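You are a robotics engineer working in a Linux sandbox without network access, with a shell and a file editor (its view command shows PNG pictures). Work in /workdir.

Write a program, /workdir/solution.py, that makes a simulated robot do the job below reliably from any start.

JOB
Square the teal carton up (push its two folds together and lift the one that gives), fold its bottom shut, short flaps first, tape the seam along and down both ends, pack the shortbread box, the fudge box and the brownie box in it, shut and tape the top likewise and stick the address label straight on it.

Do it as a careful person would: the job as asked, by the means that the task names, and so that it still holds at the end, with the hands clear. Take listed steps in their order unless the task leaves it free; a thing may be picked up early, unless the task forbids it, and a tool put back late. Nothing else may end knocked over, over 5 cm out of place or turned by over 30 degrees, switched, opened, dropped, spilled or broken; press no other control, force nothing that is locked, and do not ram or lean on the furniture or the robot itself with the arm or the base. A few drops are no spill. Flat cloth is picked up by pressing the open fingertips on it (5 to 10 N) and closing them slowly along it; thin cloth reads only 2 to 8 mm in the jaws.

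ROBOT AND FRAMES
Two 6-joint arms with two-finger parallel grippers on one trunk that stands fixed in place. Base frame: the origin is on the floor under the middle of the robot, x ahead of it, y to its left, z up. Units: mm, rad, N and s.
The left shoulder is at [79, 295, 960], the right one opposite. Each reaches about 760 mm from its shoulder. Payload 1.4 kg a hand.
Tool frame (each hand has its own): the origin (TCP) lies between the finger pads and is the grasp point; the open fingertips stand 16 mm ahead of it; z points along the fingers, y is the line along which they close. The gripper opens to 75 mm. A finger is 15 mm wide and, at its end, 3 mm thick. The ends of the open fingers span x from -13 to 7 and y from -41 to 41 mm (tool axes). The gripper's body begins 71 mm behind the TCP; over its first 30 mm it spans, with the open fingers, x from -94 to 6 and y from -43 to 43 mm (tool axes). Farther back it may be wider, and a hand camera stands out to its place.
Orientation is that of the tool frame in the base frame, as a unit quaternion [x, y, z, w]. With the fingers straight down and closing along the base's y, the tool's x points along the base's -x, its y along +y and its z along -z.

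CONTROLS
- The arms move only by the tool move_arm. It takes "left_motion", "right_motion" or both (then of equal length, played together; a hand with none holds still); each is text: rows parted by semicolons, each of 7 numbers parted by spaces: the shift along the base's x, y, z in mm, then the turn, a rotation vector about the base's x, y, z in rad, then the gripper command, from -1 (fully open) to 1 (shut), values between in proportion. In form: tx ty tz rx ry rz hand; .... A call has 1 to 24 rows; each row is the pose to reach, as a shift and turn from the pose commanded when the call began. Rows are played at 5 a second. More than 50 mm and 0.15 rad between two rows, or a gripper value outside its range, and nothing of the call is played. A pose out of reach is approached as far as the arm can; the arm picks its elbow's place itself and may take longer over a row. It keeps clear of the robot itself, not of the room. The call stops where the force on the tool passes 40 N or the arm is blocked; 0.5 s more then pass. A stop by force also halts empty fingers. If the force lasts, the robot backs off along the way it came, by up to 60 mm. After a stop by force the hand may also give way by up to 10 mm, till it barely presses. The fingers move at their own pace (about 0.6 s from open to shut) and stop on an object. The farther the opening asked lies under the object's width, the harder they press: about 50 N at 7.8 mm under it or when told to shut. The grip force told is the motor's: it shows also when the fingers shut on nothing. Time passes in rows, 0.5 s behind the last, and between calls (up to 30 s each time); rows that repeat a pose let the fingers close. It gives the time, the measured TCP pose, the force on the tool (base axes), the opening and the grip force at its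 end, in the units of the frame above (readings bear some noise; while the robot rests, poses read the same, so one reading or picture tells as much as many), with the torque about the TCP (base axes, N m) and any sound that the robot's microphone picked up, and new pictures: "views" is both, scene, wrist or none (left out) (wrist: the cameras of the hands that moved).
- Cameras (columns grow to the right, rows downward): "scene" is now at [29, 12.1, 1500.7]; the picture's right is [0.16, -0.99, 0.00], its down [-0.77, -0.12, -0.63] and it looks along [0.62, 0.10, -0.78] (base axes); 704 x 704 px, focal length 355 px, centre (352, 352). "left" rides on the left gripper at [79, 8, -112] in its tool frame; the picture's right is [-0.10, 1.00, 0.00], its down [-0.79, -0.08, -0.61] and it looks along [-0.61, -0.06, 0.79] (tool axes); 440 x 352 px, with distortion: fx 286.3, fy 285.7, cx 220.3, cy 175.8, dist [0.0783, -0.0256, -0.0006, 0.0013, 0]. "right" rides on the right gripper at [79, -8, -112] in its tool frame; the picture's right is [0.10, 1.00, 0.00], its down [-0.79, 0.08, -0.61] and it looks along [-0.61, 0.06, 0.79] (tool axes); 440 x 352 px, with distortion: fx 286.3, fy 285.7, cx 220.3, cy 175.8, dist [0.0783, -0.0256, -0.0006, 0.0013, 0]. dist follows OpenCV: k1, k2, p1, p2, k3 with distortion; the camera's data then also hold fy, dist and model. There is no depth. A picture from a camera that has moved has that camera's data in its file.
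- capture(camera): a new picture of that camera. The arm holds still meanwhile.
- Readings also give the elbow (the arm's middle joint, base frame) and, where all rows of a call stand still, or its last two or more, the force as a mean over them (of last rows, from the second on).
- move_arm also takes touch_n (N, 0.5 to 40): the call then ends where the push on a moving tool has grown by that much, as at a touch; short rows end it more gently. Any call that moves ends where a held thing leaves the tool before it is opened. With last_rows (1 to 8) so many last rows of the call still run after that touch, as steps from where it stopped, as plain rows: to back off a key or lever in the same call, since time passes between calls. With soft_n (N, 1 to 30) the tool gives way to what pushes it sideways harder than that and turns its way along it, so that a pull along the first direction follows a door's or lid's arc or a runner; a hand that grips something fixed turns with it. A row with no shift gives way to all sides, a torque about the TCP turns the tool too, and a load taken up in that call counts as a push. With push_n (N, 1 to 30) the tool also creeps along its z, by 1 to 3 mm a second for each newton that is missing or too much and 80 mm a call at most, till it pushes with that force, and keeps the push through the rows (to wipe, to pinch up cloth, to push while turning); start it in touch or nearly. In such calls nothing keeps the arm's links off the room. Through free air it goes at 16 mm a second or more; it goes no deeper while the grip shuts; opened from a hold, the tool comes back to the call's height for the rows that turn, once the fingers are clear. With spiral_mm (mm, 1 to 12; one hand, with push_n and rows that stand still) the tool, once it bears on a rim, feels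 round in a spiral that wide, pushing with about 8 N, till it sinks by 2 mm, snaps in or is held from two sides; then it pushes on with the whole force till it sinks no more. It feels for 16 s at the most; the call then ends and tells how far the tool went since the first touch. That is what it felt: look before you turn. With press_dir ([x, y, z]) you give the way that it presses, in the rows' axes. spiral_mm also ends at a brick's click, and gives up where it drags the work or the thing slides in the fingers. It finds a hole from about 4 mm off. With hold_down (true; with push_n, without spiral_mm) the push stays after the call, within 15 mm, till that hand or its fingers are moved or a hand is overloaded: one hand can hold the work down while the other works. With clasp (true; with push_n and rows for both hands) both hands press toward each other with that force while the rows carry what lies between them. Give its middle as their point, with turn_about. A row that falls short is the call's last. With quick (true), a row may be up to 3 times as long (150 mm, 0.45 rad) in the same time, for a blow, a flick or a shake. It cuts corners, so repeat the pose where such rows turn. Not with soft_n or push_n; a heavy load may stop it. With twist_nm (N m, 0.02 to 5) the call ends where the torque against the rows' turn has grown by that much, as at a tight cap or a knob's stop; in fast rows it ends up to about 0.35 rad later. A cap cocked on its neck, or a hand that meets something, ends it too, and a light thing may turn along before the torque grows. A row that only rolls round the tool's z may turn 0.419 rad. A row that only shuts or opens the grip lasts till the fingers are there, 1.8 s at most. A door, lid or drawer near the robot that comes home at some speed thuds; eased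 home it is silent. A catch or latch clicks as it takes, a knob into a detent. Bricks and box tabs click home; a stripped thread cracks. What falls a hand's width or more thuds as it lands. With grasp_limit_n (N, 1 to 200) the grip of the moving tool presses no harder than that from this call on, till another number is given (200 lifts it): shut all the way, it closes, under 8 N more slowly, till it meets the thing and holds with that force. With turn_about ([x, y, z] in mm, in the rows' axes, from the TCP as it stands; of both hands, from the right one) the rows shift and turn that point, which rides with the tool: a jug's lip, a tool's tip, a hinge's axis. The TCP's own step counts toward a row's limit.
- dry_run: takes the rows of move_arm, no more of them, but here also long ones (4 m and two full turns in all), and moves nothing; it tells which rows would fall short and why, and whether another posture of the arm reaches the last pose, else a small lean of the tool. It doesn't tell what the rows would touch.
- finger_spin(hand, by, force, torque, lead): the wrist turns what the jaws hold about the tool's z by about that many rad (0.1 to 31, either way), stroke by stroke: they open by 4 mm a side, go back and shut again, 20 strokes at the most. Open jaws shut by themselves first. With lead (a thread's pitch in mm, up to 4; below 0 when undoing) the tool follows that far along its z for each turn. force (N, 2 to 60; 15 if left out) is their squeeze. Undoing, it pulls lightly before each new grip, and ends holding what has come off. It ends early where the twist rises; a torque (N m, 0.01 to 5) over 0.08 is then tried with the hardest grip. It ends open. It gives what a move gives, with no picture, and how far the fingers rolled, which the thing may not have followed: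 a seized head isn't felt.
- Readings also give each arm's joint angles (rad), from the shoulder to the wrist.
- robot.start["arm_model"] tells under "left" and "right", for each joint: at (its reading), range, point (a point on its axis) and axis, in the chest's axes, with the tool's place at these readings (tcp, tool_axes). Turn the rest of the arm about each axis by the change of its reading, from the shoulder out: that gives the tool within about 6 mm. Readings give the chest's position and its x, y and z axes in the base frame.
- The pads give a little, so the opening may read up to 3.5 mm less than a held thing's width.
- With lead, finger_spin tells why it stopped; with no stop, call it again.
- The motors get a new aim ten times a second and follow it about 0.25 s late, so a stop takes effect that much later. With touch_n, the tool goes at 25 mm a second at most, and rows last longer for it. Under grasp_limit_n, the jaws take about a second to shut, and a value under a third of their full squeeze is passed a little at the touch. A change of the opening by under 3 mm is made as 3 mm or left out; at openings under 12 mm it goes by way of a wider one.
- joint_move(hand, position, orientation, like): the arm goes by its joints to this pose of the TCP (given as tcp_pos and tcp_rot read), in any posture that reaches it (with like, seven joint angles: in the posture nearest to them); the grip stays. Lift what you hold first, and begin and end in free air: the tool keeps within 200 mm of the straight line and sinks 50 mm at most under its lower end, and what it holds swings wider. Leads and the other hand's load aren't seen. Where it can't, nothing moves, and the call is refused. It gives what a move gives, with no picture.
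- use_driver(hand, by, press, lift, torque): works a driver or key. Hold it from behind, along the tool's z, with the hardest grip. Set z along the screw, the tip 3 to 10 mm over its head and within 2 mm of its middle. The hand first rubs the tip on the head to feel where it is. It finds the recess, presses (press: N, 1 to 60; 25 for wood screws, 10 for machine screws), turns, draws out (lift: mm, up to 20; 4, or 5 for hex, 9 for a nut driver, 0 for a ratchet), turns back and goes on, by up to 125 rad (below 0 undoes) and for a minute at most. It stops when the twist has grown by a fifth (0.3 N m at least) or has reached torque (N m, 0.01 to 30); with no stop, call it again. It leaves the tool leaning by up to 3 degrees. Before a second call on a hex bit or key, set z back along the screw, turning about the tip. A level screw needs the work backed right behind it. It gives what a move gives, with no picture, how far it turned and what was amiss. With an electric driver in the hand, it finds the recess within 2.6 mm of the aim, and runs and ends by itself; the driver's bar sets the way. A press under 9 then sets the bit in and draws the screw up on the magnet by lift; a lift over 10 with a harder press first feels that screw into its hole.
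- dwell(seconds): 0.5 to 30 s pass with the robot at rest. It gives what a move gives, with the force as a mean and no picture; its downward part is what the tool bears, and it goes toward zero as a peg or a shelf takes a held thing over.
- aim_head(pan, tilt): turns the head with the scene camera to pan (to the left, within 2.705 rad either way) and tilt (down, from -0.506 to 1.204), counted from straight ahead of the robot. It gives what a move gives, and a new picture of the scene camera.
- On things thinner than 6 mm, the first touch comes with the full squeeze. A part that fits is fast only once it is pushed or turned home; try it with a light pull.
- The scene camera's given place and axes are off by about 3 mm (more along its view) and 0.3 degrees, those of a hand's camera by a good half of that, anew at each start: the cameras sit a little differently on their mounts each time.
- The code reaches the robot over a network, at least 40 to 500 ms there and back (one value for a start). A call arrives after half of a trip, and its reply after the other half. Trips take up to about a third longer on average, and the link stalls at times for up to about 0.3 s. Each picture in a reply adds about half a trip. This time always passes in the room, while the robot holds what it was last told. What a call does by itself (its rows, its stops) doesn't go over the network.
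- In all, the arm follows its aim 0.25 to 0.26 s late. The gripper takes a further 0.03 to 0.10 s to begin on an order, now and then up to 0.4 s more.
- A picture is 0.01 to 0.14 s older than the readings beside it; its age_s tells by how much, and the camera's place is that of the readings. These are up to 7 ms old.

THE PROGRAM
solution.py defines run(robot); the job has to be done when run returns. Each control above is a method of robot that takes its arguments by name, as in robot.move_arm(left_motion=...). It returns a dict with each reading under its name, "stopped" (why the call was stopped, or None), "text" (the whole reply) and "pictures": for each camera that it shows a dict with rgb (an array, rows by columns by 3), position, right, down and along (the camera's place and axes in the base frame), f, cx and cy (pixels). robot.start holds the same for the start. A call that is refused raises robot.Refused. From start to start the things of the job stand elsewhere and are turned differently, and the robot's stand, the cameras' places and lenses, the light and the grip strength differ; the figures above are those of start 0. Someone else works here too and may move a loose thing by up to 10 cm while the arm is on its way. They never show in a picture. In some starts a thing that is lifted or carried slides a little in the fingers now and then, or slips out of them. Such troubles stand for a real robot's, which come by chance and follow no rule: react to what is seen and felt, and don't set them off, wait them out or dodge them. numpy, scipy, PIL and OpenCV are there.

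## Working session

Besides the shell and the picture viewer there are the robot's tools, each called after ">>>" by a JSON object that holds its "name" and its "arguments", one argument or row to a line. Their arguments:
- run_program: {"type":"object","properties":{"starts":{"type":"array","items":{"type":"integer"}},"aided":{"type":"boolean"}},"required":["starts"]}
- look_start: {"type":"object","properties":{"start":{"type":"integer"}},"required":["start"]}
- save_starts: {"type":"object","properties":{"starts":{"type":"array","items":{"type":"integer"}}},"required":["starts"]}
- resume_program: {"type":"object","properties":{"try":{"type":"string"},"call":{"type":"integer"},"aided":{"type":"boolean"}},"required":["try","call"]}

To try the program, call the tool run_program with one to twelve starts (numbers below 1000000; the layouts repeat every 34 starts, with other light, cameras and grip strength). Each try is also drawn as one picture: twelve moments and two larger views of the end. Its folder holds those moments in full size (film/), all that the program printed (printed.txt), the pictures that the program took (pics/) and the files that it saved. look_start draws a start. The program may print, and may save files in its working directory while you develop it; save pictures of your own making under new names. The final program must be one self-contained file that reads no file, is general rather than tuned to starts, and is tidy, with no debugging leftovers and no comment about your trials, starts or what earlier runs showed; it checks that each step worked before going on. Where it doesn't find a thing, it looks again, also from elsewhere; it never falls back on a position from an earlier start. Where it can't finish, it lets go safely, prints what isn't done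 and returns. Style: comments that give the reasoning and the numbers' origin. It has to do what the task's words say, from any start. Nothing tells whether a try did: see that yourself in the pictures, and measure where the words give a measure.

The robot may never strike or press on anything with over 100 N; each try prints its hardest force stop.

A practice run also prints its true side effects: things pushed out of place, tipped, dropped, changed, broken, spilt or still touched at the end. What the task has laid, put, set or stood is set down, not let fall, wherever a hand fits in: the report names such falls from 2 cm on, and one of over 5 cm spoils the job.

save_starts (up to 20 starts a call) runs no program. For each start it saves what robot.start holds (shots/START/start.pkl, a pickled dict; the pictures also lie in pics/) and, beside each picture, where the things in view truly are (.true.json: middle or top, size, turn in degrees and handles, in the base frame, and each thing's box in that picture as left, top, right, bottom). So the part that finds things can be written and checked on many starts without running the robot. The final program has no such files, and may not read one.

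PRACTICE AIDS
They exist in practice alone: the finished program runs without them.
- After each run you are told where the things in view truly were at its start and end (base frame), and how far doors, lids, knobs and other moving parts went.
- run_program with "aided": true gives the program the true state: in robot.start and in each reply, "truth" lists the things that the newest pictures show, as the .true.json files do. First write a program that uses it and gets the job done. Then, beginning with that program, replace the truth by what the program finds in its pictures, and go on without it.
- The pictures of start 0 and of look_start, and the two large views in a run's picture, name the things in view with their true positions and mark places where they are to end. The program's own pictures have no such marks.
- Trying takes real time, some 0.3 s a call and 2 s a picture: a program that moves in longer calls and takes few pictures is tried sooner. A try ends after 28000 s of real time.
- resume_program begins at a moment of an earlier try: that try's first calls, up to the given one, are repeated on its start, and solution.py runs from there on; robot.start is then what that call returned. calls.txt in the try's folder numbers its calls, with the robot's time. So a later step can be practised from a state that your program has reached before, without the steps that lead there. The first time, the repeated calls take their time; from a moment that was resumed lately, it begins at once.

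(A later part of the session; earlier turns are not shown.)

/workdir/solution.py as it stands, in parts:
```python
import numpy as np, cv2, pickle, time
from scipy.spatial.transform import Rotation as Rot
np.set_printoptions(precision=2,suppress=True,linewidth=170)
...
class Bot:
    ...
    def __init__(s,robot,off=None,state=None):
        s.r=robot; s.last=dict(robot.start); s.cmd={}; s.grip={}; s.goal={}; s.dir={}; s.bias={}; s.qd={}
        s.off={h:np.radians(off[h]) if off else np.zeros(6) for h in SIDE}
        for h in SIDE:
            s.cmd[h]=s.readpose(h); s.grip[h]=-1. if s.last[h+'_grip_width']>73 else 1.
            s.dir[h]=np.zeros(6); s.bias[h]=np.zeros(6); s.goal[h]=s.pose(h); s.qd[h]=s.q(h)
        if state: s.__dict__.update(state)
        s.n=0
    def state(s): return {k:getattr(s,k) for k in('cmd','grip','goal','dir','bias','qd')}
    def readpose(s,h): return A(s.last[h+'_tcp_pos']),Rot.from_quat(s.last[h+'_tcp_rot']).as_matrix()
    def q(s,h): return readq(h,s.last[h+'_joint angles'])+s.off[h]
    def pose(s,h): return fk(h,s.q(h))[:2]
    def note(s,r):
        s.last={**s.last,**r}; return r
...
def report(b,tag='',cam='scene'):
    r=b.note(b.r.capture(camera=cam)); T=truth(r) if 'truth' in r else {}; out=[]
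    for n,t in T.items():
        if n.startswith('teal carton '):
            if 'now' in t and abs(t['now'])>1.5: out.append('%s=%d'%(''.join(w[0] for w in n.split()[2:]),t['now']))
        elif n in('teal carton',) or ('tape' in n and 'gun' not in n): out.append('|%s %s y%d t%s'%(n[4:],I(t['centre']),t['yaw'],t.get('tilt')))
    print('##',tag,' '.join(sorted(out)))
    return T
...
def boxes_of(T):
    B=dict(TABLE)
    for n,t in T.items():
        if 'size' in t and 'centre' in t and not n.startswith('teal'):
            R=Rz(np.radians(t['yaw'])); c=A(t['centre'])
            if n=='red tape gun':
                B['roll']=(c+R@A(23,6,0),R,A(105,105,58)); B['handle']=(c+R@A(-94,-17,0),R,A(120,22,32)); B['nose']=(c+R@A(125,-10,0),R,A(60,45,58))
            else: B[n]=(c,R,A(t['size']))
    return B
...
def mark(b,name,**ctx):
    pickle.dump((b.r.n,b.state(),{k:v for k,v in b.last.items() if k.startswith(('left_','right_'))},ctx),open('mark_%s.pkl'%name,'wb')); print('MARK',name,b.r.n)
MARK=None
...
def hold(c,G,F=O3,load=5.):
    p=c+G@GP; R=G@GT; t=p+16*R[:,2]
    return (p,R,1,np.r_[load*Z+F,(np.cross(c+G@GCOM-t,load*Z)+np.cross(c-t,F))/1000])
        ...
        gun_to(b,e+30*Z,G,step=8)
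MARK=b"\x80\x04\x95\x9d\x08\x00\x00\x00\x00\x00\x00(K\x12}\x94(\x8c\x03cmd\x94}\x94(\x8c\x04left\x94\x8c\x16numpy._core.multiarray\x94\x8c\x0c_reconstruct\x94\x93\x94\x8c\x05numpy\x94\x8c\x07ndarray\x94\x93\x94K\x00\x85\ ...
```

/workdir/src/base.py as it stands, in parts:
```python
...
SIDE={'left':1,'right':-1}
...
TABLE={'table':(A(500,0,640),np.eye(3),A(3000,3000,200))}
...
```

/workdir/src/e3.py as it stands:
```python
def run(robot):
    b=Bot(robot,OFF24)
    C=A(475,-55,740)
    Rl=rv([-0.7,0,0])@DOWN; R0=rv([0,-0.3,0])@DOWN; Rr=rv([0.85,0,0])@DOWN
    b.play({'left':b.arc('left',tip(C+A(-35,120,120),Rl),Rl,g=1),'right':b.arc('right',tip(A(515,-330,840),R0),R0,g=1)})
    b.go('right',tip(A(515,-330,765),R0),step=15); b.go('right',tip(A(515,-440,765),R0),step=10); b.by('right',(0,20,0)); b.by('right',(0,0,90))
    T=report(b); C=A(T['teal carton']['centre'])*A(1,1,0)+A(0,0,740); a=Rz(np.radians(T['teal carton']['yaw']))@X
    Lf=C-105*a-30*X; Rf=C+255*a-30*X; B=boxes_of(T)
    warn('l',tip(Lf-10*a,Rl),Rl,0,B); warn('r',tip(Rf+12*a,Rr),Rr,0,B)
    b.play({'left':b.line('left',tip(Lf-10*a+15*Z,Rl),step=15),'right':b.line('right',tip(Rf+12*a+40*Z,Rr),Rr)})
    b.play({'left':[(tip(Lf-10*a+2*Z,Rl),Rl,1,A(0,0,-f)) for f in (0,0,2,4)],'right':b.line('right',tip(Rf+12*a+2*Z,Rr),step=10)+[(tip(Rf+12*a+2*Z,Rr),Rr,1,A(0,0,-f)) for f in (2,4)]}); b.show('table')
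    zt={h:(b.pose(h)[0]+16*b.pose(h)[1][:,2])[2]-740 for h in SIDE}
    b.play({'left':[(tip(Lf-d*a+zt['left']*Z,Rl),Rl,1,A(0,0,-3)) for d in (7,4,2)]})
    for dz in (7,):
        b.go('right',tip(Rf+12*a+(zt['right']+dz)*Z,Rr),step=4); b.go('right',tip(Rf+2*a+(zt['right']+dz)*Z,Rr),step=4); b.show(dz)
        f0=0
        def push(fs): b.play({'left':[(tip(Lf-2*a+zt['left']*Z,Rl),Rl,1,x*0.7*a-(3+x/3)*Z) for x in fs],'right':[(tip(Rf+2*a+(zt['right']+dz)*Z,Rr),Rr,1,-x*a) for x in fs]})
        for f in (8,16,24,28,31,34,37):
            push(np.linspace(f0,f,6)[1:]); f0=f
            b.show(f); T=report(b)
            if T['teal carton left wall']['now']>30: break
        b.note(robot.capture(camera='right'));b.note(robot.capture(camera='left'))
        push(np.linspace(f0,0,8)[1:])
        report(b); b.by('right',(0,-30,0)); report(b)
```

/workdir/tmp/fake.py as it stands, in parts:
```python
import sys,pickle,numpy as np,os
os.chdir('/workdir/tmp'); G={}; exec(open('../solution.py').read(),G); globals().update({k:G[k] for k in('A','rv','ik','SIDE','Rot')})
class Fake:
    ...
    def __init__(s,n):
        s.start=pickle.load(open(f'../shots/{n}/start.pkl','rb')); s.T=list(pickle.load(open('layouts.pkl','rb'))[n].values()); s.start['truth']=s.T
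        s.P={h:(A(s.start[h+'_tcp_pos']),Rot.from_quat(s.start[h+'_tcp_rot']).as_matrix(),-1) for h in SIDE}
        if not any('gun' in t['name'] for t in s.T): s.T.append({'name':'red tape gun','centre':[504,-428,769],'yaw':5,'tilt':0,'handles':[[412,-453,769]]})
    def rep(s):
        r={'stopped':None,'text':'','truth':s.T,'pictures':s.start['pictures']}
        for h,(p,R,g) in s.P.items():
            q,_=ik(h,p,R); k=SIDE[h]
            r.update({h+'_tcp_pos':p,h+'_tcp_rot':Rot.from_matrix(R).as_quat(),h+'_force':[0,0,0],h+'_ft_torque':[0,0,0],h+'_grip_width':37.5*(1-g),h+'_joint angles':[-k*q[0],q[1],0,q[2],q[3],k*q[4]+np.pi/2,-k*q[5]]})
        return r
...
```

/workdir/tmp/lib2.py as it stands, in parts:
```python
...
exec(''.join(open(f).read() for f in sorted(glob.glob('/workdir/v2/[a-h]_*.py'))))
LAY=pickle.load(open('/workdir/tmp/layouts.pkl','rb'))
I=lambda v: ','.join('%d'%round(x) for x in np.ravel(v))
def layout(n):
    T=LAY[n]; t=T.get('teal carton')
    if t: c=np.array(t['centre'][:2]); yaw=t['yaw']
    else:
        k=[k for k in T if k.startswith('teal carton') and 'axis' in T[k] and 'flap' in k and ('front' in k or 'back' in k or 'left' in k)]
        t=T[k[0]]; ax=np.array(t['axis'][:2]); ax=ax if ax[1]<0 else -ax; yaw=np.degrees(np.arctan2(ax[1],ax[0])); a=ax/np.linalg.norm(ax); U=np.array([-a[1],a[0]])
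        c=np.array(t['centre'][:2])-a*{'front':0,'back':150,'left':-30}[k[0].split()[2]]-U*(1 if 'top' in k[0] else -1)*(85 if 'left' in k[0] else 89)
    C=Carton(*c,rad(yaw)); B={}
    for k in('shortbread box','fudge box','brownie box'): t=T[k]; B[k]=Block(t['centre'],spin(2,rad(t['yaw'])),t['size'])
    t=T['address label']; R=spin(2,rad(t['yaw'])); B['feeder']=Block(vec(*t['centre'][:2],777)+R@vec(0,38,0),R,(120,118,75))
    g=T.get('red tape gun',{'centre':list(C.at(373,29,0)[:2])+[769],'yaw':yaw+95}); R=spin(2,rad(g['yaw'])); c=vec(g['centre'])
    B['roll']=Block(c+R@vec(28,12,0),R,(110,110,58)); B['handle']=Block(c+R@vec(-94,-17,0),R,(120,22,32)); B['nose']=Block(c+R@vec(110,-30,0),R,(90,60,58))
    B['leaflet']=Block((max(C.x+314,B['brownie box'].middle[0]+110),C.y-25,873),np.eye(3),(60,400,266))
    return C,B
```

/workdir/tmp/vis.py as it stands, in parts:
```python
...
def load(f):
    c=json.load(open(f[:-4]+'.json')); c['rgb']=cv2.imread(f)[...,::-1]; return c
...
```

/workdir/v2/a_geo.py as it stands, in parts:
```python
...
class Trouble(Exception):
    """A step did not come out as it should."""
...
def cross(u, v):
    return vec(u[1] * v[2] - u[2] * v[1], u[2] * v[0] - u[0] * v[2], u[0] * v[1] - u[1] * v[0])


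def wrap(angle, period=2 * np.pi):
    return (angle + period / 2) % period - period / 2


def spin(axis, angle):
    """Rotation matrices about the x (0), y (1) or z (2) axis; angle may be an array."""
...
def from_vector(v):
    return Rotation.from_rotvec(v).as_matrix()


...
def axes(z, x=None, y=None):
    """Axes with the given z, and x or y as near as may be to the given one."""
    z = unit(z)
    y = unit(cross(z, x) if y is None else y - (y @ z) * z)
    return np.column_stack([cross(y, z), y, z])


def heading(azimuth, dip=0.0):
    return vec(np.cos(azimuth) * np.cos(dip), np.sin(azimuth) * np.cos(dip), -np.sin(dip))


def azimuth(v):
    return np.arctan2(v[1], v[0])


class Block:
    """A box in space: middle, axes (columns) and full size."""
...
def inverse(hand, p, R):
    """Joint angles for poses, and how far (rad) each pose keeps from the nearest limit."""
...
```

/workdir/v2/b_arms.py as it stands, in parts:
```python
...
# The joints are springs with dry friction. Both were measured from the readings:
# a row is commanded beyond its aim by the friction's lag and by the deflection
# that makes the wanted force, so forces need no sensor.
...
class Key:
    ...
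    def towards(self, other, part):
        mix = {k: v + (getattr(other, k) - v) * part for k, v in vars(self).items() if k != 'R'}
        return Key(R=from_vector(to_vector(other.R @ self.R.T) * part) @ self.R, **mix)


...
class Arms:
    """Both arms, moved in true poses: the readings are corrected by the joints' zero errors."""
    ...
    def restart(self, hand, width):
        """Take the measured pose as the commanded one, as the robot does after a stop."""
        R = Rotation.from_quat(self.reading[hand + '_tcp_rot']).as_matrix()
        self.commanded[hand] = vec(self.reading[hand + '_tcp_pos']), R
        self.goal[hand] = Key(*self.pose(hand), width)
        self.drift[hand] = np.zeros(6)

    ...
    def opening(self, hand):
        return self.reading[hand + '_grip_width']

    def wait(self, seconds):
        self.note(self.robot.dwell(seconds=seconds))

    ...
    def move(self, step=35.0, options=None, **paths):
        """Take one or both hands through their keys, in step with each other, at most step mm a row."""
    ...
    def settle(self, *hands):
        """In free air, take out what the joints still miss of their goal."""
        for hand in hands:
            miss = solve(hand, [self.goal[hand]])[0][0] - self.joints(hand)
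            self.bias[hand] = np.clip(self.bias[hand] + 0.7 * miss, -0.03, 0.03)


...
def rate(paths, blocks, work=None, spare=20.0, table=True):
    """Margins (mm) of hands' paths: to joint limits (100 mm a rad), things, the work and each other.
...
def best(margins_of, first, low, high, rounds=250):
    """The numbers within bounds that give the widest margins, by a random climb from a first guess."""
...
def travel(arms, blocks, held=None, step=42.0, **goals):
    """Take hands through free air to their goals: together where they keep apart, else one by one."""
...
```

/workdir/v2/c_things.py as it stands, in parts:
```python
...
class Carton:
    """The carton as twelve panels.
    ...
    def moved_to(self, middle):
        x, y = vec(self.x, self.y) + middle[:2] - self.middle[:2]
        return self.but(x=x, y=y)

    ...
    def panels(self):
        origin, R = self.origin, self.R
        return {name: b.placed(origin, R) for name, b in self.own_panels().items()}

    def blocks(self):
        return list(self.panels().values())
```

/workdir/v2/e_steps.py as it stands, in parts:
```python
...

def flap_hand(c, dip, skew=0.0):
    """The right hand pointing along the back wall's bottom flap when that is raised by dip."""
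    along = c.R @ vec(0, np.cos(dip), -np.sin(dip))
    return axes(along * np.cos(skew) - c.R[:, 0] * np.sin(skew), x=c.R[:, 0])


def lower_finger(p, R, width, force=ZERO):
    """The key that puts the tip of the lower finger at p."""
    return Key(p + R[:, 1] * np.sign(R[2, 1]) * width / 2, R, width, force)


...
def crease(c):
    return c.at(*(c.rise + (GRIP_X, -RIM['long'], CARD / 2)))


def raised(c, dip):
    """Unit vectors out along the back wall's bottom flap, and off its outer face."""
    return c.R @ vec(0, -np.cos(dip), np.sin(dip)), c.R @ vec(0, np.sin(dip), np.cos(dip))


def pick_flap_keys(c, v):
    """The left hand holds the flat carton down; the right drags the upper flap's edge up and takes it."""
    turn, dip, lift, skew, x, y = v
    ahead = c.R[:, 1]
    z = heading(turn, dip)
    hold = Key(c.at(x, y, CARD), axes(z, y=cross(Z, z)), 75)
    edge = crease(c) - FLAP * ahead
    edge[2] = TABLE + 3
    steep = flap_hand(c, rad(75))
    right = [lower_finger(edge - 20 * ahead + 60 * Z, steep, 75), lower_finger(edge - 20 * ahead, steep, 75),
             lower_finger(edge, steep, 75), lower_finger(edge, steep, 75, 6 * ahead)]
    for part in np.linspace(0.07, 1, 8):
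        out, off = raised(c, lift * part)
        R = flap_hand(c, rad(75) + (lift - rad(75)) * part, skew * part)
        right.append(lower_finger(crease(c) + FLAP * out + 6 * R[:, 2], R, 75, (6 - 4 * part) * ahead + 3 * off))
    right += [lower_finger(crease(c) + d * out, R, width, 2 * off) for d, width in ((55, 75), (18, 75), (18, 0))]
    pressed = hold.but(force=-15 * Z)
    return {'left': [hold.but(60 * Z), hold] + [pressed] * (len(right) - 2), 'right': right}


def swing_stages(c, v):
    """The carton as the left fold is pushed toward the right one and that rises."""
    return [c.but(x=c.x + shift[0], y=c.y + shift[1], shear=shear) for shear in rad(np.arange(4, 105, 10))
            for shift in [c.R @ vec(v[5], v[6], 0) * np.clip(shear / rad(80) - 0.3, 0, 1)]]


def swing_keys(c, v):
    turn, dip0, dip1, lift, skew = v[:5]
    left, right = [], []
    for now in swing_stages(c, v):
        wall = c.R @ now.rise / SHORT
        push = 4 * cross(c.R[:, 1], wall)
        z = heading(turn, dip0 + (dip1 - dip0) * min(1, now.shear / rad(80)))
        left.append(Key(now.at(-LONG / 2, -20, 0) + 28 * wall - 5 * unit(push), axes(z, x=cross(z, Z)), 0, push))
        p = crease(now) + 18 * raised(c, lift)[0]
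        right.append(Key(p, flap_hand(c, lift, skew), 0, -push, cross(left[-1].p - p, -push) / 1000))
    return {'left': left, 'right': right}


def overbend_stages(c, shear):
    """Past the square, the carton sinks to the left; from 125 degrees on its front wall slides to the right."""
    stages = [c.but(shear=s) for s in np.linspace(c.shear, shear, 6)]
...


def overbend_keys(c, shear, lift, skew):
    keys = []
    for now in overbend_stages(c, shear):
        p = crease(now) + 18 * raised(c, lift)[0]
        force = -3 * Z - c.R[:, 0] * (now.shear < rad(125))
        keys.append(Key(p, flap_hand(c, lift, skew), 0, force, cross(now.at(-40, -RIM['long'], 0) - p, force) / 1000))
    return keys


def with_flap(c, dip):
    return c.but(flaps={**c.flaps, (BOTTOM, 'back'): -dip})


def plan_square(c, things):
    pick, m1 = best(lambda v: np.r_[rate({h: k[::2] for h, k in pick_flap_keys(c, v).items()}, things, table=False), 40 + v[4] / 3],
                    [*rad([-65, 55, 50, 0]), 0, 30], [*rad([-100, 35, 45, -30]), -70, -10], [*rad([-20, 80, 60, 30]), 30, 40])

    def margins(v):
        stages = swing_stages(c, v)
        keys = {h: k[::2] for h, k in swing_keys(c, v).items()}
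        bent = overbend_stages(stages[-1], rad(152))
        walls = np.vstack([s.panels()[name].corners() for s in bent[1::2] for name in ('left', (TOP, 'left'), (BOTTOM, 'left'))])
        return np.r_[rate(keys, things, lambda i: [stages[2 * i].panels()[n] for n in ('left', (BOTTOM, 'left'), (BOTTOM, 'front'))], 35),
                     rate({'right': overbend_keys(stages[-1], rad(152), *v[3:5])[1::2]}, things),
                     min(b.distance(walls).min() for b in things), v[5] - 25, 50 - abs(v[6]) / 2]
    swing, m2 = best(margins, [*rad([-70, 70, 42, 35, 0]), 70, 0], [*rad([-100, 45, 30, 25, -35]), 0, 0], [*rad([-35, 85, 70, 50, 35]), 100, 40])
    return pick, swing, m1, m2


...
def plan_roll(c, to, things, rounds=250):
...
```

```bash
cd /workdir; python3 - <<'E'
s=open('v2/e_steps.py').read()
s=s.replace('''def flap_hand(c, dip, skew=0.0):
    """The right hand pointing along the back wall's bottom flap when that is raised by dip."""
    along = c.R @ vec(0, np.cos(dip), -np.sin(dip))
    return axes(along * np.cos(skew) - c.R[:, 0] * np.sin(skew), x=c.R[:, 0])
''','''def flap_hand(c, dip, skew=0.0):
    """The right hand pointing along the back wall's bottom flap when that is raised by dip.

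    Its camera is on the right, unless the carton is turned so far left that the wrist can't roll there.
    """
    along = c.R @ vec(0, np.cos(dip), -np.sin(dip))
    return axes(along * np.cos(skew) - c.R[:, 0] * np.sin(skew), x=c.R[:, 0] * c.camera_side)
''')
s=s.replace("x=c.R[:, 0] * c.camera_side","x=c.R[:, 0] * side").replace("def flap_hand(c, dip, skew=0.0):","def flap_hand(c, dip, skew, side):")
s=s.replace("def pick_flap_keys(c, v):","def pick_flap_keys(c, v, side):").replace("flap_hand(c, rad(75))","flap_hand(c, rad(75), 0, side)").replace("skew * part)","skew * part, side)")
s=s.replace("def swing_keys(c, v):","def swing_keys(c, v, side):").replace("flap_hand(c, lift, skew)","flap_hand(c, lift, skew, side)").replace("def overbend_keys(c, shear, lift, skew):","def overbend_keys(c, shear, lift, skew, side):")
s=s.replace("def plan_square(c, things):\n","def plan_square(c, things):\n    side = 1 if inverse('right', crease(c), flap_hand(c, rad(75), 0, 1))[1] > 0.15 else -1\n")
s=s.replace("pick_flap_keys(c, v).items","pick_flap_keys(c, v, side).items").replace("swing_keys(c, v).items","swing_keys(c, v, side).items").replace("*v[3:5])","*v[3:5], side)").replace("return pick, swing, m1, m2","return pick, swing, side, m1, m2")
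s+='''

# ---------------------------------------------------------------- folding

def upper_end(c):
    return BOTTOM if c.turns == 1 else TOP


def long_walls(c):
    """Of a standing carton, the wall toward the robot and the one away from it."""
    return ('front', 'back') if c.turns == 1 else ('back', 'front')


def folded(c, walls, angle):
    return c.but(flaps={**c.flaps, **{(upper_end(c), wall): angle for wall in walls}})


def on_flap(c, wall, angle, reach, aside):
    """A point on the outer face of an upper flap that is folded by angle, and the face's normal."""
    flap = folded(c, [wall], angle).panels()[upper_end(c), wall]
    across = c.R[:, 0] if wall in ('front', 'back') else cross(Z, c.R[:, 0])
    return flap.at(0, reach - FLAP / 2, CARD / 2) + aside * across, flap.R[:, 2]


SHORT_ANGLES = rad([-25, 0, 25, 50, 75, 100, 125, 150])
LONG_ANGLES = rad([-30, 0, 22, 45, 68, 90])


def short_keys(c, v):
    """Both short flaps are pushed in at once, so that the light carton stays where it is."""
    paths = {}
    for hand, (dip0, dip1, lean0, lean1, aside) in zip(HANDS, (v[1:6], v[6:11])):
        inward, away = SIDE[hand] * c.R[:, 0], cross(Z, c.R[:, 0])
        paths[hand] = []
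        for angle in SHORT_ANGLES:
            part = max(0, angle / SHORT_ANGLES[-1])
            p, normal = on_flap(c, hand, angle, v[0], aside)
            R = axes(heading(azimuth(inward), dip0 + (dip1 - dip0) * part) + away * (lean0 + (lean1 - lean0) * part), x=-inward)
            edge = 7 * np.clip(R[:, 0] @ normal * 3, -1, 1)
            paths[hand].append(Key(p + edge * R[:, 0], R, 0, -FLAP_N * part * normal))
    return paths


FLAP_N = 2.0


def plan_short(c, things, rounds=250):
    some = [1, 3, 5, 6, 7]
    work = [folded(c, HANDS, SHORT_ANGLES[i]).blocks() for i in some]
    sides = [[b for name, b in c.panels().items() if name in ((upper_end(c), 'front'), (upper_end(c), 'back'))]] * 5

    def margins(v):
        keys = {h: [k[i] for i in some] for h, k in short_keys(c, v).items()}
        return np.r_[rate(keys, things, sides.__getitem__, 0), v[0] - 15]
    one = (rad(45), rad(70), 0.2, 0.2, 10), (rad(25), rad(64), -0.1, -0.1, -20), (rad(55), rad(85), 0.8, 0.6, 30)
    v, margin = best(margins, [45, *one[0] * 2], [35, *one[1] * 2], [55, *one[2] * 2], rounds)
    return short_keys(c, v), margin, v


def long_keys(c, v):
    """The right hand pushes the near flap over and the left draws the far one, a hand's width apart."""
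    paths = {}
    for hand, wall, (turn, dip, roll, aside) in zip(HANDS, long_walls(c)[::-1], (v[:4], v[4:8])):
        z = heading(turn, dip)
        R = axes(z, y=cross(Z, z)) @ spin(2, roll)
        paths[hand] = []
        for angle in LONG_ANGLES:
            p, normal = on_flap(c, wall, angle, 52, aside)
            edge = 7 * np.clip(R[:, 0] @ normal * 3, -1, 1) * R[:, 0] + 3 * (R[:, 1] @ normal) * R[:, 1]
            paths[hand].append(Key(p + edge, R, 0, -FLAP_N * max(0, angle / LONG_ANGLES[-1]) * normal))
    return paths


def plan_long(c, things, rounds=250):
    some = [1, 3, 5]
    work = [folded(c, long_walls(c), LONG_ANGLES[i]).blocks() for i in some]

    def margins(v):
        keys = {h: [k[i] for i in some] for h, k in long_keys(c, v).items()}
        return np.r_[rate(keys, things, work.__getitem__, 45) + vec(0, 0, 0, 15, 0, 0, 0, 15, 0), 70 - (v[7] - v[3]) / 2]
    ahead = azimuth(c.R[:, 0]) + np.pi / 2
    v, margin = best(margins, [ahead - rad(95), rad(45), 0, -35, ahead + rad(20), rad(40), 0, 35],
                     [ahead - rad(130), rad(20), -1.7, -60, ahead - rad(30), rad(20), -1.7, 0],
                     [ahead - rad(60), rad(75), 1.7, 0, ahead + rad(80), rad(65), 1.7, 60], rounds)
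    return long_keys(c, v), margin, v
'''
open('v2/e_steps.py','w').write(s)
E
cat > /tmp/t.py <<'E'
exec(open('/workdir/tmp/lib2.py').read())
from multiprocessing import Pool
def f(a):
    x,y,yaw,t=a; s=Carton(0,0,rad(yaw),t,rad(90)).moved_to(vec(x,y,0)); o='%d,%d,%d,%d'%a
    K,m,v=plan_short(s,[],400); o+=' short %d %s %s m %s'%(v[0],I(v[1:6]*[57,57,57,57,1]),I(v[6:]*[57,57,57,57,1]),I(m[[0,3,4,7,8]]))
    K,m,v=plan_long(folded(s,HANDS,rad(90)),[],400); o+=' long %s m %s'%(I(v*([57,57,57,1]*2)),I(m[[0,3,4,7,8]]))
    return o
for o in Pool(2).map(f,[(x,y,yaw,1) for x in(400,480) for y,yaw in((-50,-97),(-50,-75),(-150,-110),(-150,-90),(-150,-75))]+[(440,-100,-100,3),(440,-100,-75,3)]): print(o)
E
python3 /tmp/t.py
```

```text
400,-50,-97,1 short 42 28,64,-5,-5,-10 31,64,-5,-2,-4 m 46,37,50,38,32 long -69,20,-15,-60,11,47,39,0 m 76,42,80,58,55
400,-50,-75,1 short 39 25,64,5,4,6 54,64,9,0,1 m 66,36,39,36,30 long -70,25,-56,-58,13,47,28,0 m 71,43,88,62,55
400,-150,-110,1 short 43 25,64,10,8,16 29,64,4,-1,0 m 47,36,47,37,32 long -85,20,-20,-60,-8,47,26,0 m 66,42,80,62,54
400,-150,-90,1 short 40 27,64,2,1,2 55,64,8,-1,0 m 60,38,37,36,29 long -76,20,-42,-60,-2,51,28,0 m 77,43,81,65,56
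400,-150,-75,1 short 42 25,64,-2,6,10 55,64,41,7,30 m 80,35,14,20,24 long -66,26,-54,-60,5,52,46,0 m 97,43,75,63,56
480,-50,-97,1 short 42 25,64,19,10,23 30,64,0,-2,-4 m 58,34,50,38,32 long -69,20,-14,-60,8,47,38,0 m 71,42,93,59,56
480,-50,-75,1 short 40 25,64,-3,1,-1 51,64,20,6,15 m 60,36,34,34,30 long -59,20,-38,-60,19,51,49,0 m 83,44,101,62,56
480,-150,-110,1 short 42 25,64,13,24,30 26,64,-2,-1,-3 m 34,21,41,38,31 long -80,20,11,-60,3,40,41,0 m 41,32,80,53,51
480,-150,-90,1 short 39 25,64,7,17,29 50,64,10,6,12 m 49,33,35,37,28 long -71,20,-35,-60,-1,54,47,0 m 77,43,85,65,56
480,-150,-75,1 short 41 25,64,-1,0,-5 55,64,37,15,30 m 34,33,15,24,25 long -68,22,-44,-60,9,52,16,0 m 85,44,96,64,55
440,-100,-100,3 short 43 25,64,9,3,8 29,64,-6,-5,-11 m 51,36,47,37,33 long -81,24,-42,-60,22,60,-97,0 m 64,43,63,63,54
440,-100,-75,3 short 40 25,64,-1,6,8 55,64,0,-2,-4 m 74,35,23,38,28 long -69,25,-56,-58,14,58,44,0 m 78,43,78,64,55
```

```bash
cd /workdir; python3 - <<'E'
s=open('v2/e_steps.py').read()
s=s.replace('''        keys = {h: [k[i] for i in some] for h, k in long_keys(c, v).items()}
        return np.r_[rate(keys, things, work.__getitem__, 45) + vec(0, 0, 0, 15, 0, 0, 0, 15, 0), 70 - (v[7] - v[3]) / 2]
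''','''        paths = long_keys(c, v)
        keys = {h: [k[i] for i in some] for h, k in paths.items()}
        outside = rate({h: k[:1] for h, k in paths.items()}, [], lambda i: c.blocks(), 0)
        return np.r_[rate(keys, things, work.__getitem__, 45), outside, 70 - (v[7] - v[3]) / 2]
''').replace("rad(130), rad(20), -1.7, -60, ahead - rad(30), rad(20)","rad(130), rad(35), -1.7, -50, ahead - rad(30), rad(30)")
open('v2/e_steps.py','w').write(s)
E
cat > v2/x_dev.py <<'E'


import pickle
np.set_printoptions(precision=2,suppress=True,linewidth=170)
I=lambda v: ','.join('%d'%round(x) for x in np.ravel(v))
OFFS={24:{'left':[1.1,0.3,0.5,0,-1.7,-3.8],'right':[-0.2,-0.6,-0.2,1.6,-0.1,-1.6]}}
MARK=None
class Count:
    def __init__(s,r,n=0): s.r=r; s.n=n; s.start=r.start; s.Refused=r.Refused
    def __getattr__(s,k):
        def f(**kw): s.n+=1; return getattr(s.r,k)(**kw)
        return f
CLS={'Key':Key,'Block':Block,'Carton':Carton}
def pack(o):
    if isinstance(o,dict): return {k:pack(v) for k,v in o.items()}
    if isinstance(o,list): return [pack(v) for v in o]
    if type(o).__name__ in CLS: return ('@',type(o).__name__,vars(o))
    return o
def unpack(o):
    if isinstance(o,dict): return {k:unpack(v) for k,v in o.items()}
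    if isinstance(o,list): return [unpack(v) for v in o]
    if isinstance(o,tuple) and len(o)==3 and isinstance(o[0],str) and o[0]=='@': x=object.__new__(CLS[o[1]]); x.__dict__.update(o[2]); return x
    return o
def mark(arms,name,**ctx):
    st={k:v for k,v in vars(arms).items() if k not in('robot','reading')}
    pickle.dump((arms.robot.n,pack(st),{k:v for k,v in arms.reading.items() if k.startswith(('left_','right_'))},pack(ctx)),open('mark_%s.pkl'%name,'wb')); print('MARK',name,arms.robot.n)
def begin(robot,off=24):
    if MARK is None:
        arms=Arms(Count(robot))
        if off:
            arms.zero={h:rad(OFFS[off][h]) for h in HANDS}
            for h in HANDS: arms.restart(h,75)
        return arms,{}
    n,st,last,ctx=pickle.loads(MARK); r=Count(robot,n); r.start={**last,**robot.start}
    arms=Arms(r); arms.__dict__.update(unpack(st)); return arms,unpack(ctx)
def truth(r): return {t['name']:t for t in r.get('truth',[])}
def show(arms,tag,hs=HANDS):
    o=str(tag)
    for h in hs:
        p,R=arms.pose(h); o+=' %s e%s'%(h[0].upper(),I(p-arms.goal[h].p))
    print(o,end=' ')
def report(arms,tag='',cam='scene',err=True):
    if err: show(arms,tag)
    r=arms.note(arms.robot.capture(camera=cam)); T=truth(r); out=[]
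    for n,t in T.items():
        if n.startswith('teal carton '):
            if 'now' in t and abs(t['now'])>1.5 and n not in('teal carton back wall','teal carton right wall'): out.append('%s=%d'%(''.join(w[0] for w in n.split()[2:]),t['now']))
        elif n=='teal carton' or ('tape' in n and 'gun' not in n): out.append('|%s %s y%d t%s'%(n[12:],I(t['centre']),t['yaw'],t.get('tilt')))
    print('#',' '.join(sorted(out)))
    return T
def true_carton(T,c):
    c=c.but()
    for n,t in T.items():
        w=n.split()
        if n.startswith('teal carton') and n.endswith('flap'): c.flaps[(TOP if w[3]=='top' else BOTTOM),w[2]]=rad(t['now'])
        if n in('teal carton left wall','teal carton right wall'): c.shear=rad(t['now'])
        if n=='teal carton back wall': c.shear=rad(180-t['now'])
    t=T.get('teal carton')
    if t: c.yaw+=wrap(rad(t['yaw'])-c.yaw,np.pi) if t['tilt']<5 or c.turns in(1,3) else 0; c.x,c.y=(vec(t['centre'])+c.R[:,2]*CARD/2)[:2]
    return c
def true_things(T):
    B={}
    for n,t in T.items():
        if 'size' in t and 'centre' in t and not n.startswith('teal') and n!='address label':
            R=spin(2,rad(t['yaw'])); c=vec(t['centre'])
            if n=='red tape gun': B['roll']=Block(c+R@vec(28,12,0),R,(110,110,58)); B['handle']=Block(c+R@vec(-94,-17,0),R,(120,22,32)); B['nose']=Block(c+R@vec(110,-30,0),R,(90,60,58))
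            else: B[n]=Block(c,R,t['size'])
    return B
def bye(arms):
    arms.robot.aim_head(pan=0,tilt=-0.5)
E
cat > v2/y1.py <<'E'
DOWNWARD=axes(-Z,y=Y)
def park(arms,blocks):
    travel(arms,blocks,**{h:Key(vec(330,SIDE[h]*400,990),spin(1,-0.4)@DOWNWARD,75) for h in HANDS})
def square(arms,c,things,station,bend=152):
    pick,swing,side,m1,m2=plan_square(c,things); print('square',I(m1),I(m2),I(np.degrees(swing[:5])),I(swing[5:]))
    K=pick_flap_keys(c,pick,side)
    travel(arms,things+c.blocks(),**{h:k[0] for h,k in K.items()}); arms.settle(*HANDS)
    arms.move(step=15,**{h:k[1:3] for h,k in K.items()})
    arms.move(step=6,right=K['right'][3:-1]); report(arms,'lifted')
    arms.move(step=10,right=K['right'][-1:]*3,options=dict(grasp_limit_n=45)); print(arms.opening('right'),end=' '); report(arms,'grip')
    S=swing_keys(c,swing,side); hold=arms.goal['left'].but(force=ZERO); first=S['left'][0].but(force=ZERO)
    arms.move(left=[hold,hold.but(40*Z)],right=S['right'][0].but(force=ZERO,torque=ZERO),step=12)
    arms.move(left=[first.but(40*Z),first.but(10*Z)]); arms.move(left=[first,first.but(force=-4*Z)],step=8); report(arms,'set')
    arms.move(step=10,**{h:k[:6] for h,k in S.items()}); report(arms,'half')
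    arms.move(step=10,**{h:k[6:] for h,k in S.items()}); report(arms,'up')
    now=swing_stages(c,swing)[-1]; B=overbend_keys(now,rad(bend),*swing[3:5],side); left=arms.goal['left'].but(force=ZERO)
    arms.move(right=B[0],left=left,step=10); arms.move(left=[left.but(-45*left.R[:,2]+10*Z),left.but(-130*left.R[:,2]+60*Z)]); report(arms,'alone')
    travel(arms,things+now.blocks(),left=Key(vec(330,400,990),spin(1,-0.4)@DOWNWARD,0))
    arms.move(right=B[1:],step=10); report(arms,'bent'); arms.wait(12)
    back=overbend_stages(now,rad(bend))[-1]; mid=back.but(shear=rad(90)).moved_to(back.middle)
    end=mid.but(yaw=station[2]).moved_to(vec(station)); hold=lambda s,dip:Key(crease(s)+18*raised(s,dip)[0],flap_hand(s,dip,swing[4],side))
    arms.move(right=[hold(mid,swing[3]),hold(end,rad(25))],step=10); report(arms,'station')
    k=arms.goal['right']; arms.move(right=[k.but(width=30)]*2+[k.but(width=50),k.but(-90*k.R[:,2],width=50)],step=15)
    return with_flap(end,rad(20))
def roll(arms,c,to,things):
    K,m,v=plan_roll(c,to,things); print('roll',I(m),I(np.degrees(v[:6])),I(v[6:]))
    travel(arms,things+c.blocks(),**{h:k[0] for h,k in K.items()}); arms.settle(*HANDS)
    arms.move(step=8,**{h:k[1:3] for h,k in K.items()}); report(arms,'clasp')
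    arms.move(step=15,**{h:k[3:7] for h,k in K.items()}); report(arms,'mid')
    arms.move(step=15,**{h:k[7:9] for h,k in K.items()}); arms.move(step=6,**{h:k[9:10] for h,k in K.items()}); report(arms,'down')
    arms.move(step=8,**{h:k[10:] for h,k in K.items()})
    return to
E
cat > v2/r1.py <<'E'
def run(robot):
    arms,_=begin(robot); T=truth(robot.start); c=true_carton(T,Carton(0,0,-1.57))
    park(arms,[]); T=report(arms); B=true_things(T); print(list(B)); things=list(B.values())
    c=square(arms,c,things,(465,-100,rad(-100))); c=true_carton(report(arms,'free'),c)
    mark(arms,'sq',c=c,B=B)
    c=roll(arms,c,c.but(turns=1).moved_to(c.middle),things); park(arms,things+c.blocks()); c=true_carton(report(arms,'stood'),c)
    mark(arms,'stood',c=c,B=B); bye(arms)
E
cat > tmp/mk2.sh <<'E'
#!/bin/bash
# mk2.sh [-m markfile] parts...
cd /workdir; M=""; if [ "$1" = "-m" ]; then M=$2; shift 2; fi
cat v2/[a-h]_*.py v2/x_dev.py $(for f in "$@"; do echo v2/$f.py; done) > solution.py
if [ -n "$M" ]; then python3 -c "print('MARK=%r'%open('$M','rb').read())" >> solution.py; fi
E
chmod +x tmp/mk2.sh
cat > tmp/fake2.py <<'E'
import sys,pickle,numpy as np,os
os.chdir('/workdir/tmp'); G={}; exec(compile(open('../solution.py').read(),'../solution.py','exec'),G); globals().update({k:G[k] for k in('vec','from_vector','inverse','SIDE','Rotation')})
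class Fake:
    class Refused(Exception): pass
    def __init__(s,n):
        s.start=pickle.load(open(f'../shots/{n}/start.pkl','rb')); s.T=list(pickle.load(open('layouts.pkl','rb'))[n].values()); s.start['truth']=s.T; s.t=0
        s.P={h:(vec(s.start[h+'_tcp_pos']),Rotation.from_quat(s.start[h+'_tcp_rot']).as_matrix(),-1) for h in SIDE}
        s.T=[t for t in s.T if not t['name'].startswith('teal')]
        if not any('gun' in t['name'] for t in s.T): s.T.append({'name':'red tape gun','centre':[504,-428,769],'size':[307,125,58],'yaw':5,'tilt':0,'handles':[[412,-453,769]]})
    def rep(s):
        r={'stopped':None,'text':'','truth':s.T,'pictures':s.start['pictures']}
        for h,(p,R,g) in s.P.items():
            q,_=inverse(h,p+16*R[:,2],R); k=SIDE[h]
            r.update({h+'_tcp_pos':p,h+'_tcp_rot':Rotation.from_matrix(R).as_quat(),h+'_force':[0,0,0],h+'_ft_torque':[0,0,0],h+'_grip_width':37.5*(1-g),h+'_joint angles':[-k*q[0],q[1],0,q[2],q[3],k*q[4]+np.pi/2,-k*q[5]]})
        return r
    def move_arm(s,**kw):
        for h in SIDE:
            if h+'_motion' in kw:
                rows=kw[h+'_motion'].split(';'); v=vec([float(x) for x in rows[-1].split()]); p,R,g=s.P[h]; s.P[h]=(p+v[:3],from_vector(v[3:6])@R,v[6])
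        s.t+=0.8+len(rows)/5
        return s.rep()
    def __getattr__(s,k): return lambda **kw:s.rep()
G['show']=lambda *a,**k: None; G['report']=lambda b,tag='',*a,**k: (print('.',tag,end=' '),G['truth'](b.robot.capture()))[1]
f=Fake(int(sys.argv[1]) if len(sys.argv)>1 else 24)
if G['MARK']:
    st=G['unpack'](pickle.loads(G['MARK'])[1]); f.P={h:st['commanded'][h]+(1-st['goal'][h].width/37.5,) for h in SIDE}; f.start.update(f.rep())
import time; t=time.time(); G['run'](f); print('\nsim %.0f s, cpu %.0f s'%(f.t,time.time()-t))
E
tmp/mk2.sh y1 r1; python3 tmp/fake2.py 24 2>&1 | cut -c1-200
```

```text
.  ['shortbread box', 'fudge box', 'brownie box', 'swirl lollipop', 'peppermint stick', 'green-dotted tree biscuit', 'label feeder', 'roll', 'handle', 'nose']
square 78,54,60,125,44,37 66,42,41,27,55,97,60,56,64,98,74,110,27,27,50 -77,82,30,50,0 52,0
. lifted 0.0 . grip . set . half . up . alone . bent . station . free MARK sq 29
roll 21,29,50,37,22,26,45,40,164 10,34,45,23,36,37 -6,15
. clasp . mid . down . stood MARK stood 41

sim 88 s, cpu 9 s
```

>>> {"name": "run_program", "arguments": {
  "starts": [24],
  "aided": true
}}

```text
start 24: the program crashed; ended at 76 s after 29 calls; force stops 0; side effects: none; picture: runs/031_start24/film.png
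truly, at the start (base frame, mm): teal carton middle [475.0, -55.0, 742.0], turned -90.0 degrees; shortbread box middle [335.0, 226.0, 759.0], turned 105.0 degrees; teal carton inside top [430.0, -55.0, 818.0], turned -90.0 degrees; fudge box middle [483.0, 241.0, 756.0], turned 157.0 degrees; brownie box middle [641.0, -105.0, 758.0], turned -86.0 degrees; address label middle [593.0, 195.0, 815.0], turned -90.0 degrees; teal carton back bottom flap middle [386.0, -205.0, 751.0], turned to 0.0 degrees (shut 90.0, open 0.0); teal carton front bottom flap middle [386.0, -55.0, 742.0], turned to 0.0 degrees (shut 90.0, open 0.0); teal carton left bottom flap middle [390.0, -25.0, 748.0], turned to 0.0 degrees (shut 90.0, open 0.0); teal carton back wall middle [475.0, -205.0, 751.0], turned to 178.0 degrees (shut 90.0, open 0.0); swirl lollipop middle [448.0, 408.0, 779.0], turned -90.0 degrees; peppermint stick middle [401.0, 408.0, 772.0], turned 0.0 degrees; teal carton left wall middle [475.0, -25.0, 748.0], turned to 2.0 degrees (shut 90.0, open 0.0); teal carton back top flap middle [564.0, -205.0, 751.0], turned to 0.0 degrees (shut 90.0, open 0.0); green-dotted tree biscuit middle [555.0, 386.0, 783.0], turned 0.0 degrees; label feeder middle [631.0, 195.0, 777.0], turned -90.0 degrees
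truly, at the end (base frame, mm): teal carton middle [484.0, -58.0, 742.0], turned -85.0 degrees; shortbread box middle [335.0, 226.0, 759.0], turned 105.0 degrees; teal carton inside top [439.0, -62.0, 818.0], turned -85.0 degrees; fudge box middle [483.0, 241.0, 756.0], turned 157.0 degrees; brownie box middle [641.0, -105.0, 758.0], turned -86.0 degrees; address label middle [593.0, 195.0, 815.0], turned -90.0 degrees; teal carton left bottom flap middle [397.0, -35.0, 748.0], turned to 0.0 degrees (shut 90.0, open 0.0); teal carton front bottom flap middle [395.0, -66.0, 742.0], turned to 0.0 degrees (shut 90.0, open 0.0); swirl lollipop middle [448.0, 408.0, 779.0], turned -90.0 degrees; peppermint stick middle [401.0, 408.0, 772.0], turned 0.0 degrees; swirl lollipop middle [448.0, 468.0, 779.0], turned -90.0 degrees; teal carton left wall middle [481.0, -28.0, 748.0], turned to 2.0 degrees (shut 90.0, open 0.0); teal carton back bottom flap middle [408.0, -215.0, 751.0], turned to 0.5 degrees (shut 90.0, open 0.0); teal carton back wall middle [496.0, -208.0, 751.0], turned to 178.0 degrees (shut 90.0, open 0.0); gingerbread roof middle [555.0, 430.0, 792.0], turned 0.0 degrees; biscuit holder middle [510.0, 408.0, 755.0], turned -90.0 degrees
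truly, parts that move: teal carton back bottom flap turns from 90 (shut) to 0 (open) degrees: 0 at the start, 0 to 0.5 on the way, 0.5 at the end; teal carton front bottom flap turns from 90 (shut) to 0 (open) degrees: 0 at the start, 0 to 0 on the way, 0 at the end; teal carton left bottom flap turns from 90 (shut) to 0 (open) degrees: 0 at the start, 0 to 0 on the way, 0 at the end; teal carton back wall turns from 90 (shut) to 0 (open) degrees: 178 at the start, 178 to 178 on the way, 178 at the end; teal carton left wall turns from 90 (shut) to 0 (open) degrees: 2 at the start, 2 to 2 on the way, 2 at the end; teal carton back top flap turns from 90 (shut) to 0 (open) degrees: 0 at the start, 0 to 0 on the way, -0 at the end; teal carton left top flap turns from 90 (shut) to 0 (open) degrees: 0 at the start, 0 to 0.4 on the way, 0.3 at the end; teal carton front top flap turns from 90 (shut) to 0 (open) degrees: 0 at the start, 0 to 0 on the way, 0 at the end
 L e0,-1,0 R e1,-2,1 # | 475,-55,742 y-90 t0
['shortbread box', 'fudge box', 'brownie box', 'swirl lollipop', 'peppermint stick', 'roll', 'handle', 'nose', 'biscuit holder', 'gingerbread roof', 'green-dotted tree biscuit', 'red-dotted tree biscuit']
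square 67,55,61,129,53,37 54,51,41,29,54,98,60,56,65,99,74,110,27,28,50 -87,81,30,50,1 53,0
lifted L e-2,-3,2 R e12,2,13 # lw=2 | 485,-58,742 y-85 t0
0.0 grip L e-2,-3,2 R e11,2,10 # lw=2 | 485,-58,742 y-85 t0
set L e2,4,-5 R e0,-1,-1 # lw=2 | 485,-58,742 y-85 t0
half L e-5,-5,-7 R e19,39,24 # lw=2 | 484,-58,742 y-85 t0
up L e-1,-10,6 R e0,35,-1 # lw=2 | 484,-58,742 y-85 t0
alone L e2,1,-2 R e-7,12,-10 # lw=2 | 484,-58,742 y-85 t0
bent L e2,2,1 R e-6,2,-12 # lw=2 | 484,-58,742 y-85 t0
station L e1,2,0 R e0,-2,0 # lw=2 | 484,-58,742 y-85 t0
free L e1,2,0 R e0,-1,1 # lw=2 | 484,-58,742 y-85 t0
MARK sq 29
roll -8,40,7,9,-25,-21,-1,-4,153 31,56,49,3,58,49 -7,30
Traceback (most recent call last):
  File "solution.py", line 903, in run
    c=roll(arms,c,c.but(turns=1).moved_to(c.middle),things); park(arms,things+c.blocks()); c=true_carton(report(arms,'stood'),c)
  File "solution.py", line 892, in roll
    travel(arms,things+c.blocks(),**{h:k[0] for h,k in K.items()}); arms.settle(*HANDS)
    ~~~~~~^^^^^^^^^^^^^^^^^^^^^^^^^^^^^^^^^^^^^^^^^^^^^^^^^^^^^^^^
  File "solution.py", line 470, in travel
    return arms.move(step=49, **paths)
           ~~~~~~~~~^^^^^^^^^^^^^^^^^^
  File "solution.py", line 297, in move
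    rows = {h: list(zip(*self.rows(h, keys), keys)) for h, keys in paths.items()}
                         ~~~~~~~~~^^^^^^^^^
  File "solution.py", line 277, in rows
    raise Trouble('a pose is out of the %s arm\'s reach' % hand)
<run_path>.Trouble: a pose is out of the right arm's reach
```

```bash
cd /workdir; python3 - <<'E'
s=open('v2/e_steps.py').read()
a=s.index("    edge = crease(c) - FLAP * ahead"); b=s.index("    pressed = hold.but")
s=s[:a]+'''    edge = crease(c) - FLAP * ahead
    edge[2] = TABLE
    steep = flap_hand(c, rad(68), 0, side)
    # The tip slides along the table to beyond the edge, so that neither height nor place need be exact.
    right = [lower_finger(edge + out * ahead + up * Z, steep, 75) for out, up in ((-22, 60), (-22, 12), (-20, -6), (13, -6), (13, 2))]
    for part in np.linspace(0.2, 1, 7):
        out, off = raised(c, lift * part)
        R = flap_hand(c, rad(68) + (lift - rad(68)) * part, skew * part, side)
        right.append(lower_finger(crease(c) + (FLAP - 12) * out + 10 * (1 - part) * R[:, 2], R, 75, 2 * part * off))
    right += [lower_finger(crease(c) + d * out, R, width, 2 * off) for d, width in ((18, 75), (18, 0))]
'''+s[b:]
s=s.replace("return {'left': [hold.but(60 * Z), hold] + [pressed] * (len(right) - 2), 'right': right}","return {'left': [hold.but(60 * Z), hold.but(10 * Z)] + [pressed] * (len(right) - 2), 'right': right}")
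s=s.replace("flap_hand(c, rad(75), 0, 1)","flap_hand(c, rad(68), 0, 1)").replace("40 + v[4] / 3]","25 + v[4] / 3]").replace("[*rad([-20, 80, 60, 30]), 30, 40]","[*rad([-20, 80, 60, 30]), 80, 40]")
open('v2/e_steps.py','w').write(s)
s=open('v2/y1.py').read()
s=s.replace("""; arms.settle(*HANDS)
    arms.move(step=15,**{h:k[1:3] for h,k in K.items()})
    arms.move(step=6,right=K['right'][3:-1]); report(arms,'lifted')
""","""
    arms.move(step=20,**{h:k[1:2] for h,k in K.items()}); arms.move(step=6,**{h:k[2:3] for h,k in K.items()}); show(arms,'down')
    arms.move(step=6,right=K['right'][3:4]); report(arms,'edge')
    arms.move(step=5,right=K['right'][4:-1]); report(arms,'lifted')
""").replace("; arms.settle(*HANDS)","").replace("print(arms.opening('right'),end=' '); report(arms,'grip')","print(arms.opening('right'),end=' '); report(arms,'grip')\n    if arms.opening('right')<1 and arms.reading['text']: raise Trouble('no flap')").replace("print('square',I(m1)","print('square',I(pick[4:]),I(m1)")
open('v2/y1.py','w').write(s)
s=open('v2/r1.py').read()
s=s.replace("def run(robot):\n    arms,_=begin(robot);","def main(arms,ctx):\n    robot=arms.robot;").replace("; bye(arms)","").replace(" print(list(B));","")
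open('v2/r1.py','w').write(s)
open('v2/x_dev.py','a').write('''def run(robot):
    arms,ctx=begin(robot)
    try: main(arms,ctx)
    except Trouble as e:
        import traceback; print('TROUBLE',e,[f.lineno for f in traceback.extract_tb(e.__traceback__)])
    bye(arms)
''')
E
tmp/mk2.sh y1 r1; python3 tmp/fake2.py 24 2>&1 | cut -c1-200
```

```text
.  square 17,38 56,43,61,131,35,31 66,42,41,27,55,97,60,56,64,98,74,110,27,27,50 -77,82,30,50,0 52,0
. edge . lifted 0.0 . grip . set . half . up . alone . bent . station . free MARK sq 32
roll 21,29,50,37,22,26,45,40,164 10,34,45,23,36,37 -6,15
. clasp . mid . down . stood MARK stood 44

sim 89 s, cpu 9 s
```

>>> {"name": "run_program", "arguments": {
  "starts": [24],
  "aided": true
}}

```text
start 24: the program ran to its end; ended at 30 s after 13 calls; force stops 0; side effects: oc carton left is still touched; oc carton left top is still touched; picture: runs/032_start24/film.png
truly, at the start (base frame, mm): teal carton middle [475.0, -55.0, 742.0], turned -90.0 degrees; shortbread box middle [335.0, 226.0, 759.0], turned 105.0 degrees; teal carton inside top [430.0, -55.0, 818.0], turned -90.0 degrees; fudge box middle [483.0, 241.0, 756.0], turned 157.0 degrees; brownie box middle [641.0, -105.0, 758.0], turned -86.0 degrees; address label middle [593.0, 195.0, 815.0], turned -90.0 degrees; teal carton back bottom flap middle [386.0, -205.0, 751.0], turned to 0.0 degrees (shut 90.0, open 0.0); teal carton front bottom flap middle [386.0, -55.0, 742.0], turned to 0.0 degrees (shut 90.0, open 0.0); teal carton left bottom flap middle [390.0, -25.0, 748.0], turned to 0.0 degrees (shut 90.0, open 0.0); teal carton back wall middle [475.0, -205.0, 751.0], turned to 178.0 degrees (shut 90.0, open 0.0); swirl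 lollipop middle [448.0, 408.0, 779.0], turned -90.0 degrees; peppermint stick middle [401.0, 408.0, 772.0], turned 0.0 degrees; teal carton left wall middle [475.0, -25.0, 748.0], turned to 2.0 degrees (shut 90.0, open 0.0); teal carton back top flap middle [564.0, -205.0, 751.0], turned to 0.0 degrees (shut 90.0, open 0.0); green-dotted tree biscuit middle [555.0, 386.0, 783.0], turned 0.0 degrees; label feeder middle [631.0, 195.0, 777.0], turned -90.0 degrees
truly, at the end (base frame, mm): teal carton middle [479.0, -57.0, 742.0], turned -88.0 degrees; shortbread box middle [335.0, 226.0, 759.0], turned 105.0 degrees; fudge box middle [483.0, 241.0, 756.0], turned 157.0 degrees; brownie box middle [641.0, -105.0, 758.0], turned -86.0 degrees; address label middle [593.0, 195.0, 815.0], turned -90.0 degrees; teal carton left wall middle [478.0, -26.0, 748.0], turned to 2.0 degrees (shut 90.0, open 0.0); teal carton back bottom flap middle [395.0, -209.0, 751.0], turned to 0.5 degrees (shut 90.0, open 0.0); teal carton front top flap middle [567.0, -54.0, 742.0], turned to -0.0 degrees (shut 90.0, open 0.0); teal carton left top flap middle [563.0, -24.0, 748.0], turned to 0.3 degrees (shut 90.0, open 0.0); teal carton back wall middle [484.0, -206.0, 751.0], turned to 178.0 degrees (shut 90.0, open 0.0); teal carton left bottom flap middle [393.0, -29.0, 748.0], turned to 0.0 degrees (shut 90.0, open 0.0); teal carton front bottom flap middle [390.0, -60.0, 742.0], turned to 0.0 degrees (shut 90.0, open 0.0); teal carton back top flap middle [573.0, -203.0, 751.0], turned to 0.0 degrees (shut 90.0, open 0.0); carton leaflet middle [789.0, -80.0, 873.0], turned -90.0 degrees; label feeder middle [631.0, 195.0, 777.0], turned -90.0 degrees; green-dotted tree biscuit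 middle [555.0, 386.0, 783.0], turned 0.0 degrees
truly, parts that move: teal carton back bottom flap turns from 90 (shut) to 0 (open) degrees: 0 at the start, 0 to 0.5 on the way, 0.5 at the end; teal carton front bottom flap turns from 90 (shut) to 0 (open) degrees: 0 at the start, 0 to 0 on the way, 0 at the end; teal carton left bottom flap turns from 90 (shut) to 0 (open) degrees: 0 at the start, 0 to 0 on the way, 0 at the end; teal carton back wall turns from 90 (shut) to 0 (open) degrees: 178 at the start, 178 to 178 on the way, 178 at the end; teal carton left wall turns from 90 (shut) to 0 (open) degrees: 2 at the start, 2 to 2 on the way, 2 at the end; teal carton back top flap turns from 90 (shut) to 0 (open) degrees: 0 at the start, 0 to 0 on the way, 0 at the end; teal carton left top flap turns from 90 (shut) to 0 (open) degrees: 0 at the start, 0 to 0.3 on the way, 0.3 at the end; teal carton front top flap turns from 90 (shut) to 0 (open) degrees: 0 at the start, 0 to 0 on the way, -0 at the end
 L e-1,-1,0 R e2,-2,1 # | 475,-55,742 y-90 t0
square 12,30 56,55,64,136,38,29 54,51,41,29,54,98,60,56,65,99,74,110,27,28,50 -87,81,30,50,1 53,0
down L e-4,0,2 R e-4,-1,9 edge L e-4,0,2 R e-33,-2,5 # lw=2 | 475,-55,742 y-90 t0
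lifted L e-5,-1,2 R e15,4,11 # lw=2 | 479,-57,742 y-88 t0
0.0 grip L e-5,-1,2 R e14,3,11 # lw=2 | 479,-57,742 y-88 t0
TROUBLE no flap [868, 909, 883]
```

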